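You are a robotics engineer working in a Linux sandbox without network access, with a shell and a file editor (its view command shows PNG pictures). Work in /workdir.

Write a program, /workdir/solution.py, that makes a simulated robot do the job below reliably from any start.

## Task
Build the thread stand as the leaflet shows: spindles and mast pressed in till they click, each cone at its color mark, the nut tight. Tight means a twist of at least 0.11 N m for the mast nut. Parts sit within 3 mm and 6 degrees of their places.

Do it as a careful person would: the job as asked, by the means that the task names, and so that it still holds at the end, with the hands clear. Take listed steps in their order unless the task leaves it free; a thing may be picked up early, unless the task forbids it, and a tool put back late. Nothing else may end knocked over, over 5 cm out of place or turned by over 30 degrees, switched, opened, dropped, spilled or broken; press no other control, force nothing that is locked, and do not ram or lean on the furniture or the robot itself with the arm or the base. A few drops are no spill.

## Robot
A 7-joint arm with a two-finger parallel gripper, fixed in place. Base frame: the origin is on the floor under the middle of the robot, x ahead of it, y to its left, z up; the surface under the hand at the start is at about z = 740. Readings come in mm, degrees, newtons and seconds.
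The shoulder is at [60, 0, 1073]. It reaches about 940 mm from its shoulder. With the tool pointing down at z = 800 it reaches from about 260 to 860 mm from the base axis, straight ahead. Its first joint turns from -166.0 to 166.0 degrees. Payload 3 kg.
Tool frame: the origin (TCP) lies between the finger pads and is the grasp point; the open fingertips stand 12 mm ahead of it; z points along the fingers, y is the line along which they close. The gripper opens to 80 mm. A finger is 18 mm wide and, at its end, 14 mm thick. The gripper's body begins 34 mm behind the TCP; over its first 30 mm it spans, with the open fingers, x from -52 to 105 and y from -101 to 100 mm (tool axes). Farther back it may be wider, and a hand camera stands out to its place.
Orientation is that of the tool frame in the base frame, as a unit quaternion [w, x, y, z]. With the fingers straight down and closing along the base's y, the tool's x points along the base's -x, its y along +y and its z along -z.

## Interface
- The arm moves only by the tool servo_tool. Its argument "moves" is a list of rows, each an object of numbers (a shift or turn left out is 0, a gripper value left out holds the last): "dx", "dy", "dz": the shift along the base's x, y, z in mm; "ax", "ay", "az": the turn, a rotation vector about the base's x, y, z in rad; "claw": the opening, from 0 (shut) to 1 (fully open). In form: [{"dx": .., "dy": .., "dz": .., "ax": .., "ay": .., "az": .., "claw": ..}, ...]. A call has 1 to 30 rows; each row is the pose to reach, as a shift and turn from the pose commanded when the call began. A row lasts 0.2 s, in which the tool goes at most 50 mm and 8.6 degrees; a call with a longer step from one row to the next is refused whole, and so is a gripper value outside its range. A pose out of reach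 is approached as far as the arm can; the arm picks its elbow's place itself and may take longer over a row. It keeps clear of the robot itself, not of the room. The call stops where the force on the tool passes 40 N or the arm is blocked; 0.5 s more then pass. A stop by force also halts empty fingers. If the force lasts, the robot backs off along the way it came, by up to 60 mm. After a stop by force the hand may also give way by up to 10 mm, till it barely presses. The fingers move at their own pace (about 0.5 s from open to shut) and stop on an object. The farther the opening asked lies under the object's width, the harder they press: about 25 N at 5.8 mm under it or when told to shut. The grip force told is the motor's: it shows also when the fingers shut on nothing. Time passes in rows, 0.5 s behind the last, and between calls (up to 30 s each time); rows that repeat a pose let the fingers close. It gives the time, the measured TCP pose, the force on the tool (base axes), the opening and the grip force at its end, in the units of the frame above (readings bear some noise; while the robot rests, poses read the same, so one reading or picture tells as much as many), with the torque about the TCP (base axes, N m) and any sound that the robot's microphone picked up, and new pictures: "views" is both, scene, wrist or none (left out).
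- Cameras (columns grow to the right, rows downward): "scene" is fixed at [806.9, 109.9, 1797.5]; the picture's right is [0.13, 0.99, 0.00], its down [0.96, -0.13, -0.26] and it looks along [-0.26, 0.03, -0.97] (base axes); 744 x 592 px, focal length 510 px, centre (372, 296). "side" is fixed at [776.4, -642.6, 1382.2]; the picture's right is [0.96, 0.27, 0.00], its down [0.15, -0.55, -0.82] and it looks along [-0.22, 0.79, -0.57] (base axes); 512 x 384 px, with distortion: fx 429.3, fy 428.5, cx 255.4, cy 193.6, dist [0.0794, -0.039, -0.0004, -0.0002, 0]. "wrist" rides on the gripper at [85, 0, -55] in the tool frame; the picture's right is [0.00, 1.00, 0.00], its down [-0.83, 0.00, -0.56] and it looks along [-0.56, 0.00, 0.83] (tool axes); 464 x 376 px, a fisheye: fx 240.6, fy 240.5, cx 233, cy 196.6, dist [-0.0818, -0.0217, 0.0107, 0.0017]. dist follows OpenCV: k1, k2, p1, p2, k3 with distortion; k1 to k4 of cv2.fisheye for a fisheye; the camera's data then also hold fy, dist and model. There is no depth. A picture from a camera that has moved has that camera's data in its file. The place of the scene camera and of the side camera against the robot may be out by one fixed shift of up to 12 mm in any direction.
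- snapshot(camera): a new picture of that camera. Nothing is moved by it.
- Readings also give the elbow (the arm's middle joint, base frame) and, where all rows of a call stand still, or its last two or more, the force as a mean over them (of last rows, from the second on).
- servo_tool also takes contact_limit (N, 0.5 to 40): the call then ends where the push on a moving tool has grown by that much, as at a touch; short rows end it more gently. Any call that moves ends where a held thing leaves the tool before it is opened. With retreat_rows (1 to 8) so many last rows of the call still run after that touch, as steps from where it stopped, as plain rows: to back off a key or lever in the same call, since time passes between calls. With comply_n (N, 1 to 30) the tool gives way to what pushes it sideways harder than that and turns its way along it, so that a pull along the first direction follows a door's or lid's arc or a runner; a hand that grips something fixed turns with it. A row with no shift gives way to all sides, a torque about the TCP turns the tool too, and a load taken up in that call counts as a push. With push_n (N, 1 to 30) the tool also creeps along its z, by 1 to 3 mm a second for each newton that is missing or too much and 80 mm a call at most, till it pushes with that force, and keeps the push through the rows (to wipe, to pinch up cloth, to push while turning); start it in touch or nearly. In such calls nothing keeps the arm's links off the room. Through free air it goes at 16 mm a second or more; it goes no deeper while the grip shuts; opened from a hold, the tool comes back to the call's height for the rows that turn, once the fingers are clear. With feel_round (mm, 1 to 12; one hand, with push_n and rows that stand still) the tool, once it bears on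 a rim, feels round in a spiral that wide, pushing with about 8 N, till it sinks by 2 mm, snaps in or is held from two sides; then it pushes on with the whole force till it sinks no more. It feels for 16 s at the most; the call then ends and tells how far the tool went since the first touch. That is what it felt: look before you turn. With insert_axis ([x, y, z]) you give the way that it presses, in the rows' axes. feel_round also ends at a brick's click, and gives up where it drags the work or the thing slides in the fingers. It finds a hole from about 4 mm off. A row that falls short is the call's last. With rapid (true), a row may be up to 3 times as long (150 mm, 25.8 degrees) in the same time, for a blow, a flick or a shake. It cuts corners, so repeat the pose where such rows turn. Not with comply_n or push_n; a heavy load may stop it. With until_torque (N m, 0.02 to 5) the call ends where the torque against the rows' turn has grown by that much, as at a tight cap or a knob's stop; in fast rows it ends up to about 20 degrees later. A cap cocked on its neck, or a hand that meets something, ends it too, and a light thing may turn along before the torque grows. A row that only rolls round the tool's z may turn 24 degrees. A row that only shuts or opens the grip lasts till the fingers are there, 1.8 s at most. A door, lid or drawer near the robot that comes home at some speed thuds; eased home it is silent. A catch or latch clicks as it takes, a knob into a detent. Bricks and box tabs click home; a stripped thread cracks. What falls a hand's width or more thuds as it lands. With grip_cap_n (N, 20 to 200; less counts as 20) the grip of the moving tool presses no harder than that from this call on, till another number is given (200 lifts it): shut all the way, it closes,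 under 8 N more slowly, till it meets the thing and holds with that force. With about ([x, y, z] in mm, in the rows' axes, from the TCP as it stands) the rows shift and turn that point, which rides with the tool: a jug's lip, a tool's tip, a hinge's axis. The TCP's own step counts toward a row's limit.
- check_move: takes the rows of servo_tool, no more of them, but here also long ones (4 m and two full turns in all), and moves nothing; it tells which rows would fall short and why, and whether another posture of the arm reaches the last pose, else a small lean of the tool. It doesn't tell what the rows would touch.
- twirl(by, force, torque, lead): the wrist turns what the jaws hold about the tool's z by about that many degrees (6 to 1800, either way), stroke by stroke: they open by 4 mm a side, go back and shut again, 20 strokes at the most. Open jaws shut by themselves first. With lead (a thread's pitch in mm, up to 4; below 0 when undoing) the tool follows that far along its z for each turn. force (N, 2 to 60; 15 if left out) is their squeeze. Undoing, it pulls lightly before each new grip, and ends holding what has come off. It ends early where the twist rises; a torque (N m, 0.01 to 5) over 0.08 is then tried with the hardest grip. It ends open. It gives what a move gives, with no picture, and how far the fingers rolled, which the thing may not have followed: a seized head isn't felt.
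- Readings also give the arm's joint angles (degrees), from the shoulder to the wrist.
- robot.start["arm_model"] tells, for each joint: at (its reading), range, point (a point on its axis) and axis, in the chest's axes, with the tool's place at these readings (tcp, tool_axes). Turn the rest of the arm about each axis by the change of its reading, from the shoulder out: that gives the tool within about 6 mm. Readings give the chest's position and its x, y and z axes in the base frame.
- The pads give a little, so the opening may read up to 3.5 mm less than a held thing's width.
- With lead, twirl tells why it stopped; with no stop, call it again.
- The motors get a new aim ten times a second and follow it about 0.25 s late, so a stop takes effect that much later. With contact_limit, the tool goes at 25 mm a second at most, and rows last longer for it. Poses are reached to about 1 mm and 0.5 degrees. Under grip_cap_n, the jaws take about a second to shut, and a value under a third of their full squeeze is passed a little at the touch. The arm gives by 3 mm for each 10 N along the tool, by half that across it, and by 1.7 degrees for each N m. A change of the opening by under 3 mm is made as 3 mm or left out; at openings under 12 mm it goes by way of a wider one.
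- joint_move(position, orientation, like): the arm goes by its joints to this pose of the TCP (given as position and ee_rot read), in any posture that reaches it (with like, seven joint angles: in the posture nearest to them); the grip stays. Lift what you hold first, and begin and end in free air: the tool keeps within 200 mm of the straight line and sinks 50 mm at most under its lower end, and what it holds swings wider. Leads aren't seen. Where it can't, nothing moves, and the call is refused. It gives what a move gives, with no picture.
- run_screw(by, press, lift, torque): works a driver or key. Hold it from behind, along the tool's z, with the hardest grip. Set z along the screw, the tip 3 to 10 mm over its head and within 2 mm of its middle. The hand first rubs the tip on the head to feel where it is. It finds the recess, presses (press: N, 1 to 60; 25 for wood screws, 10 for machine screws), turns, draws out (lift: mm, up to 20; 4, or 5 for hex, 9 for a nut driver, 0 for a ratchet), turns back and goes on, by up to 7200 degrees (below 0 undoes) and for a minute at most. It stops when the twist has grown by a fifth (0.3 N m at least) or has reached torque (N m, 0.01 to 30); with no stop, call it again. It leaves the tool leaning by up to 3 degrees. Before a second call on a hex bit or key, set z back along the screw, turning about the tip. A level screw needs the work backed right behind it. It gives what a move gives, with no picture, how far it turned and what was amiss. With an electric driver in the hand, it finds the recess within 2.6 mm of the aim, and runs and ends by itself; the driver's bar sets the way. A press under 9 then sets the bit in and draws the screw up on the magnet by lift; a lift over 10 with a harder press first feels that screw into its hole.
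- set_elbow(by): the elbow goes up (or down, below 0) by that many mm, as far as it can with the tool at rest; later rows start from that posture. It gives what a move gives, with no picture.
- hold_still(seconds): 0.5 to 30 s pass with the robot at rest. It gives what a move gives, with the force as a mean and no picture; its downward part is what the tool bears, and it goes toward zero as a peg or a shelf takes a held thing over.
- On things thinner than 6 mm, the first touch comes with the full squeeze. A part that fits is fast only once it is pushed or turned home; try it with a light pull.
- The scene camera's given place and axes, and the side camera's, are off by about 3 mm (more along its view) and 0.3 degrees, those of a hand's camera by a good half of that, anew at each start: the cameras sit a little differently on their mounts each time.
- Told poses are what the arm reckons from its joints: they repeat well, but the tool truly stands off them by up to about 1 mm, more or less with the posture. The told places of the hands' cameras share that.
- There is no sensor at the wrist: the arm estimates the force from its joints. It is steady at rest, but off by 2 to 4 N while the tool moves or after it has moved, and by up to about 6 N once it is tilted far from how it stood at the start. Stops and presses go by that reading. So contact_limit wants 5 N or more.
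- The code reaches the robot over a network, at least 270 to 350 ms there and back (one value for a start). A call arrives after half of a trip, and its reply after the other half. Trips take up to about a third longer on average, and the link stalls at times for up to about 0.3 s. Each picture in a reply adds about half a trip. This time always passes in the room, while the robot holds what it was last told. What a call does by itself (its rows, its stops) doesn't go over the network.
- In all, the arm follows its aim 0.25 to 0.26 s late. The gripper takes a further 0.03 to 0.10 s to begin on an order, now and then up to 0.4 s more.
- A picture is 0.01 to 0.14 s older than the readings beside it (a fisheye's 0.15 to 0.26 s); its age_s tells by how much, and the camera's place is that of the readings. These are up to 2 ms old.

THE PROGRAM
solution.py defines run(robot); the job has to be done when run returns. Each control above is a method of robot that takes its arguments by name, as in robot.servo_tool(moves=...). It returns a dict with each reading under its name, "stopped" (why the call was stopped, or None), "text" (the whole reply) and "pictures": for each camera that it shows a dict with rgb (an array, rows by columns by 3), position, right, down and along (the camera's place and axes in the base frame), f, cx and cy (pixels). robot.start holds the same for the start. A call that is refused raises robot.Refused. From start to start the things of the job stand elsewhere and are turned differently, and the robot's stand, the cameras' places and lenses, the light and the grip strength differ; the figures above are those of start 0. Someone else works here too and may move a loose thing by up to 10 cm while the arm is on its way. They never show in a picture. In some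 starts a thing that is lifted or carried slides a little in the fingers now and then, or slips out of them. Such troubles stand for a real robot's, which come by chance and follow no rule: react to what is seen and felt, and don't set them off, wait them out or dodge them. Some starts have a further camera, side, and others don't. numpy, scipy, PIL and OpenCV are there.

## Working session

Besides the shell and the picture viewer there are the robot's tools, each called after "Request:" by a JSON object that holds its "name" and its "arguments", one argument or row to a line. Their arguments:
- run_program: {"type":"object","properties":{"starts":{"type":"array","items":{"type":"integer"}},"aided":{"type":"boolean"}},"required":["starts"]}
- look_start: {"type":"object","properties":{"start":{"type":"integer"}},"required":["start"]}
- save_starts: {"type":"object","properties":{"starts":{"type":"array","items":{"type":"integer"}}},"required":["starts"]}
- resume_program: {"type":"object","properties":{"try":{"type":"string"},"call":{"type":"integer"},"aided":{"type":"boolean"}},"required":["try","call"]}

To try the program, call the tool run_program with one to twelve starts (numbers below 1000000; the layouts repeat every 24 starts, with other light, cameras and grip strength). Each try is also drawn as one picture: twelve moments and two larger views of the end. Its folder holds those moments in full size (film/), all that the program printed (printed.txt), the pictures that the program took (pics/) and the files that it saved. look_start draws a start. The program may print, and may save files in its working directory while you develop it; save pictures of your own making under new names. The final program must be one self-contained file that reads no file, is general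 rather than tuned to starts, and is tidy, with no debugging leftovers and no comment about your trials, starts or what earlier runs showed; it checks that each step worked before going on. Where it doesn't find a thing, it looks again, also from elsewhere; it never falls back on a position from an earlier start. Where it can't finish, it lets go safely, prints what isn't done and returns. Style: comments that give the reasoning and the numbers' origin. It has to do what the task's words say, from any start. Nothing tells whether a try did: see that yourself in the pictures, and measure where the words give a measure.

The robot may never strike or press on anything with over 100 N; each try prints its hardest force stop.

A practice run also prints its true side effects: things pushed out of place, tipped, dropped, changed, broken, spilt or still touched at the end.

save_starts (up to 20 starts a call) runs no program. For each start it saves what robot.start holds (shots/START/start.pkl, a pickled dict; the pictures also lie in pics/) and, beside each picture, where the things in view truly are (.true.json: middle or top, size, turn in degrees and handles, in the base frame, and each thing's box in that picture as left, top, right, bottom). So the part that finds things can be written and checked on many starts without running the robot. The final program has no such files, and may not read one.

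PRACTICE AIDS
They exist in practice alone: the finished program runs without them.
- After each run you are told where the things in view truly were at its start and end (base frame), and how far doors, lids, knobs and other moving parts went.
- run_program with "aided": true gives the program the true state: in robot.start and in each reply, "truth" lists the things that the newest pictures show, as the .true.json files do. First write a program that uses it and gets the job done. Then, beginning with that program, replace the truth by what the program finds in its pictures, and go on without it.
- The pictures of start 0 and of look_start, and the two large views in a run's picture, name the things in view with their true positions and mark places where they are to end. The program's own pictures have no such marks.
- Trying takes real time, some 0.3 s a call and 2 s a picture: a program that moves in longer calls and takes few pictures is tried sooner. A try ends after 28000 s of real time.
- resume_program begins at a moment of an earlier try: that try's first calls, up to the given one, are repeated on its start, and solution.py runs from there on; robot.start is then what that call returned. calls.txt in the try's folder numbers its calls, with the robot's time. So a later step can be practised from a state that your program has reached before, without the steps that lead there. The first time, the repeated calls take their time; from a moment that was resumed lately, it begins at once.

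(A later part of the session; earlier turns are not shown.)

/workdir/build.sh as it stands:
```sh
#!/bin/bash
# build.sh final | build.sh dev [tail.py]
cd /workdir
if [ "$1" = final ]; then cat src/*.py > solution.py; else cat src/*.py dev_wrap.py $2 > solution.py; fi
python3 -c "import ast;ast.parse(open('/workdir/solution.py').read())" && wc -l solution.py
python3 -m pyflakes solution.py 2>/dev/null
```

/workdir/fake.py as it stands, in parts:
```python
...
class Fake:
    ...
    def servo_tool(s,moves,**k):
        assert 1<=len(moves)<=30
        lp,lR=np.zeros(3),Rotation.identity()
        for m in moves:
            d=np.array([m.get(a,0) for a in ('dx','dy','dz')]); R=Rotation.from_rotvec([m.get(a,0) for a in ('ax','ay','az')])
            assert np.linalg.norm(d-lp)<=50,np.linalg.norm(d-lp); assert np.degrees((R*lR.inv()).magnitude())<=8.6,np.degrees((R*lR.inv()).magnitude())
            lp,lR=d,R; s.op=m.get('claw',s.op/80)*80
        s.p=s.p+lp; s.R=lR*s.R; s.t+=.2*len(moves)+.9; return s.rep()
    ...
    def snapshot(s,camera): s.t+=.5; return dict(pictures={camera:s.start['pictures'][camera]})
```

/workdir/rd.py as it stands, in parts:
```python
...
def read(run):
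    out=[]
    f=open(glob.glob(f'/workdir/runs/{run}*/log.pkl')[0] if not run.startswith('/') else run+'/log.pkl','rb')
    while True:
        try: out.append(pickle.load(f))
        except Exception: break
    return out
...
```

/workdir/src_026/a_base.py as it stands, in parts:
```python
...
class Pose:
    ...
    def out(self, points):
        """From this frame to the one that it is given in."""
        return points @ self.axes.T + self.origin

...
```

View /workdir/v/a.png

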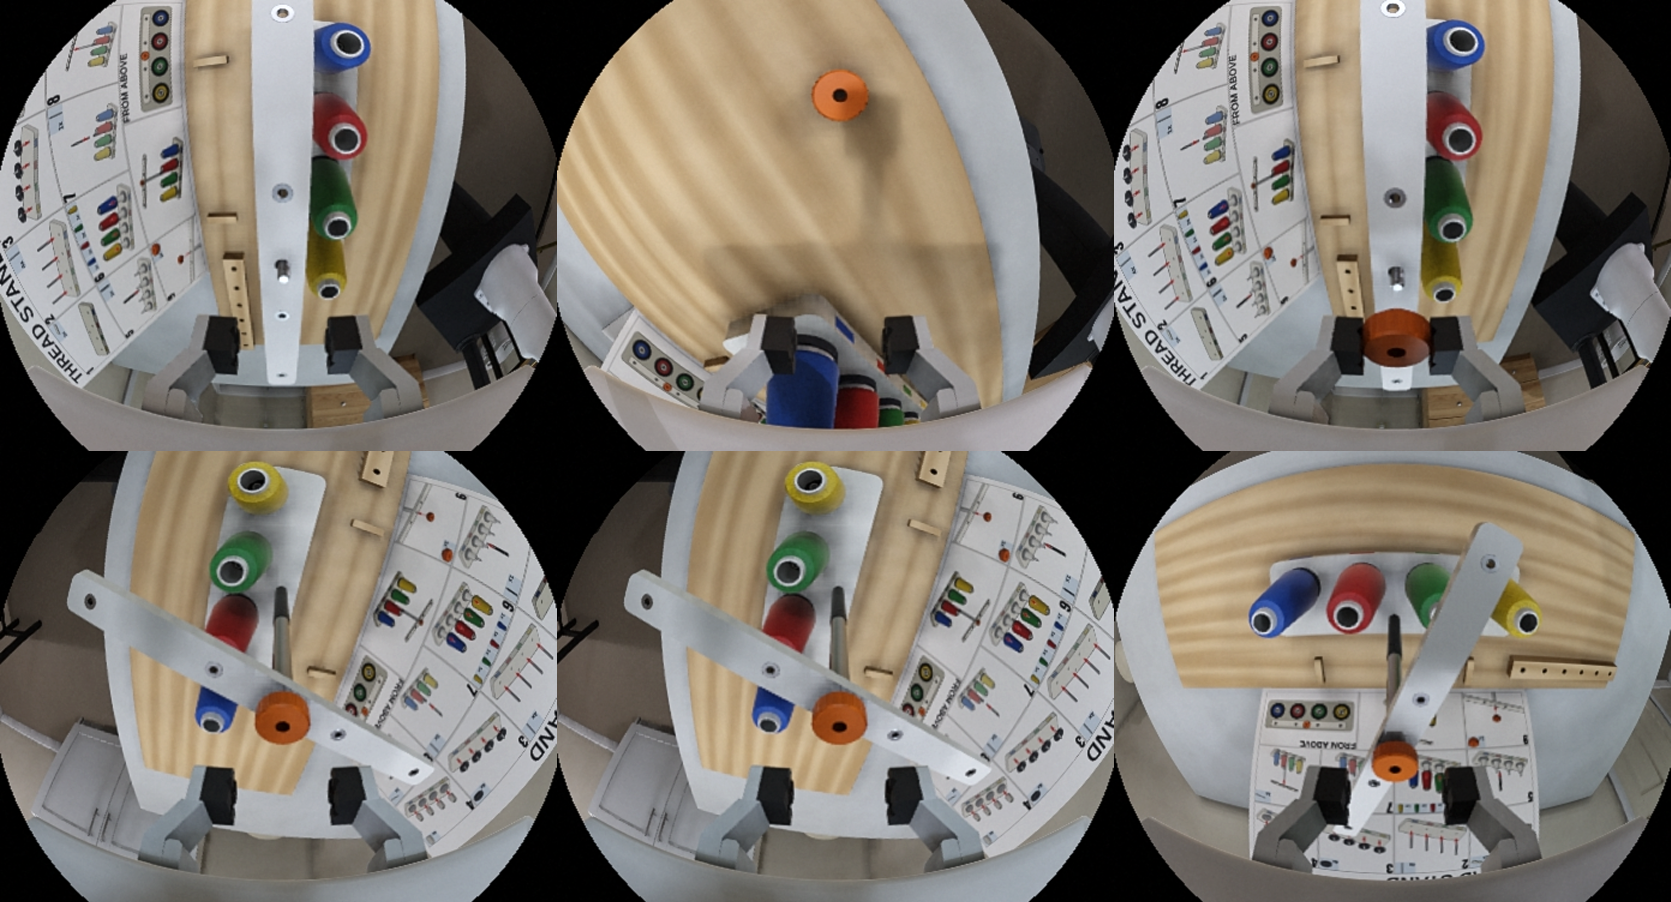

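```bash
cd /workdir && cp solution.py final_027.py && cat > solution.py <<'EOF'
import numpy as np
def run(robot):
    print(robot.start["position"], robot.start["ee_rot"], robot.start["force"], robot.start["opening"], robot.start["joint angles"])
    for i in range(4):
        r = robot.twirl(by=720, force=15, torque=0.15, lead=1.0)
        print(i, r["time"], r["position"], r["force"], r["torque"], r["joint angles"][-1])
        print([l for l in r["text"].splitlines() if not l.startswith(("time", "position", "ee_rot", "force", "torque", "opening", "finger_f", "joint", "elbow", "chest"))])
        robot.snapshot(camera="wrist")
        if "rose to the torque" in r["text"]: break
EOF
grep -h twirl runs/025_start14[4-8]/log.txt | cut -c1-260
```

```text
[613 t1059]     twirl {'by': 720, 'force': 15, 'torque': 0.15, 'lead': 1.0} z 998.7 F [ 0.4 -0.2 -0.2] op 37.9 ['fingers rolled: 720.0']
[614 t1106]     twirl {'by': 720, 'force': 15, 'torque': 0.15, 'lead': 1.0} z 996.4 F [-0.2  0.1 -0.5] op 37.9 ['fingers rolled: 720.0']
[615 t1162]     twirl {'by': 720, 'force': 15, 'torque': 0.15, 'lead': 1.0} z 994.4 F [ 0.6 -0.4 -0.5] op 37.9 ['fingers rolled: 674.0', 'stopped: the twist at the wrist rose to the torque asked for']
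[555 t968]     twirl {'by': 720, 'force': 15, 'torque': 0.15, 'lead': 1.0} z 998.8 F [ 0.4 -0.6  0.1] op 37.9 ['fingers rolled: 720.0']
[556 t1017]     twirl {'by': 720, 'force': 15, 'torque': 0.15, 'lead': 1.0} z 996.5 F [ 0.5  0.3 -2. ] op 37.9 ['fingers rolled: 720.0']
[557 t1074]     twirl {'by': 720, 'force': 15, 'torque': 0.15, 'lead': 1.0} z 995.3 F [-1.  -0.3  0.2] op 37.8 ['fingers rolled: 676.0', 'stopped: the twist at the wrist rose to the torque asked for']
[578 t963]     twirl {'by': 720, 'force': 15, 'torque': 0.15, 'lead': 1.0} z 1000.6 F [4.  0.2 0.4] op 38.1 ['fingers rolled: 720.0']
[579 t1012]     twirl {'by': 720, 'force': 15, 'torque': 0.15, 'lead': 1.0} z 999.1 F [ 1.4  0.3 -0.7] op 38.1 ['fingers rolled: 720.0']
[580 t1070]     twirl {'by': 720, 'force': 15, 'torque': 0.15, 'lead': 1.0} z 996.4 F [ 1.  -1.6 -0.7] op 37.7 ['fingers rolled: 677.0', 'stopped: the twist at the wrist rose to the torque asked for']
[561 t965]     twirl {'by': 720, 'force': 15, 'torque': 0.15, 'lead': 1.0} z 998.2 F [ 2.4 -0.8  0.2] op 38.3 ['fingers rolled: 720.0']
[562 t1013]     twirl {'by': 720, 'force': 15, 'torque': 0.15, 'lead': 1.0} z 996.3 F [1.1 1.  0.5] op 38.2 ['fingers rolled: 720.0']
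[563 t1068]     twirl {'by': 720, 'force': 15, 'torque': 0.15, 'lead': 1.0} z 996.4 F [ 0.6 -0.2 -0.7] op 37.8 ['fingers rolled: 673.0', 'stopped: the twist at the wrist rose to the torque asked for']
[581 t933]     twirl {'by': 720, 'force': 15, 'torque': 0.15, 'lead': 1.0} z 999.4 F [ 1.5 -0.9 -0.7] op 37.8 ['fingers rolled: 720.0']
[582 t984]     twirl {'by': 720, 'force': 15, 'torque': 0.15, 'lead': 1.0} z 997.3 F [ 1.4 -0.3  0.2] op 37.8 ['fingers rolled: 720.0']
[583 t1035]     twirl {'by': 720, 'force': 15, 'torque': 0.15, 'lead': 1.0} z 995.8 F [-0.3  0.1 -1. ] op 37.9 ['fingers rolled: 720.0']
[584 t1056]     twirl {'by': 720, 'force': 15, 'torque': 0.15, 'lead': 1.0} z 996.1 F [-0.3  0.2 -0.7] op 37.8 ['fingers rolled: 2.0', 'stopped: the twist at the wrist rose to the torque asked for']
```

Request:
{"name": "resume_program", "arguments": {
  "try": "027_start153",
  "call": 539
}}

```text
start 153: the program ran to its end; ended at 1008 s after 8 calls; force stops 0; side effects: ts nut is still touched; picture: runs/028_start153/film.png
truly, at the start (base frame, mm): foam pad middle [332.0, 470.0, 753.0], turned 129.0 degrees; cone holder middle [319.0, 211.0, 768.0], turned 87.0 degrees; yellow thread cone middle [754.0, -169.0, 802.0], turned 81.0 degrees; foam pad middle [386.0, 269.0, 753.0], turned 125.0 degrees; cone holder middle [613.0, -156.0, 764.0], turned 39.0 degrees; green thread cone middle [765.0, 37.0, 802.0], turned -45.0 degrees; foam pad middle [353.0, 118.0, 753.0], turned -39.0 degrees; cone holder middle [417.0, 31.0, 759.0], turned -88.0 degrees; red thread cone middle [691.0, -38.0, 802.0], turned -45.0 degrees; foam pad middle [359.0, 346.0, 753.0], turned -150.0 degrees; cone holder middle [557.0, -11.0, 768.0], turned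 -70.0 degrees; blue thread cone middle [851.0, -75.0, 802.0], turned 141.0 degrees; thread guide bar middle [638.0, 242.0, 765.0], turned -45.0 degrees; spindle middle [359.0, 507.0, 794.0], turned -45.0 degrees; spindle middle [387.0, 479.0, 794.0], turned -45.0 degrees; spindle middle [415.0, 450.0, 794.0], turned -45.0 degrees
truly, at the end (base frame, mm): foam pad middle [522.0, 179.0, 775.0], turned 83.0 degrees; cone holder middle [521.0, 179.0, 799.0], turned 58.0 degrees; yellow thread cone middle [468.0, 232.0, 833.0], turned 126.0 degrees; foam pad middle [575.0, 126.0, 775.0], turned 108.0 degrees; cone holder middle [628.0, 73.0, 799.0], turned 24.0 degrees; green thread cone middle [521.0, 179.0, 833.0], turned 0.0 degrees; foam pad middle [628.0, 73.0, 775.0], turned -51.0 degrees; cone holder middle [469.0, 232.0, 799.0], turned -73.0 degrees; red thread cone middle [574.0, 126.0, 833.0], turned -30.0 degrees; foam pad middle [469.0, 232.0, 775.0], turned -134.0 degrees; cone holder middle [575.0, 126.0, 799.0], turned -70.0 degrees; blue thread cone middle [628.0, 73.0, 833.0], turned 156.0 degrees; thread guide bar middle [582.0, 185.0, 975.0], turned -45.0 degrees; spindle middle [522.0, 179.0, 800.0], turned -88.0 degrees; spindle middle [575.0, 126.0, 800.0], turned -89.0 degrees; spindle middle [628.0, 73.0, 800.0], turned -88.0 degrees
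[581.1, 185.7, 1001.6] [0.001, 0.921, -0.389, 0.002] [-0.7, -2.3, 0.8] 24.3 [67.4, 8.0, -48.8, 122.6, 7.5, 52.2, -119.9]
0 925.8 [580.7, 185.3, 998.6] [-0.2, -0.6, -0.7] [0.1, 0.09, -0.17] 60.8
['mean force: [-0.21, -0.89, -0.29]', 'fingers rolled: 720.0', 'strokes: 5']
1 957.5 [580.8, 185.4, 998.0] [-0.4, -1.9, -0.2] [0.35, 0.06, -0.02] 119.8
['fingers rolled: 77.0', 'strokes: 6', 'stopped: the arm has no room for the strokes']
2 983.6 [580.8, 185.3, 998.0] [-0.4, -2.0, -0.2] [0.34, 0.06, -0.02] 119.8
['fingers rolled: 2.0', 'strokes: 5', 'stopped: the arm has no room for the strokes']
3 1007.4 [580.8, 185.3, 998.1] [-0.4, -2.0, -0.1] [0.34, 0.08, -0.01] 119.8
['fingers rolled: 2.0', 'strokes: 5', 'stopped: the arm has no room for the strokes']
```

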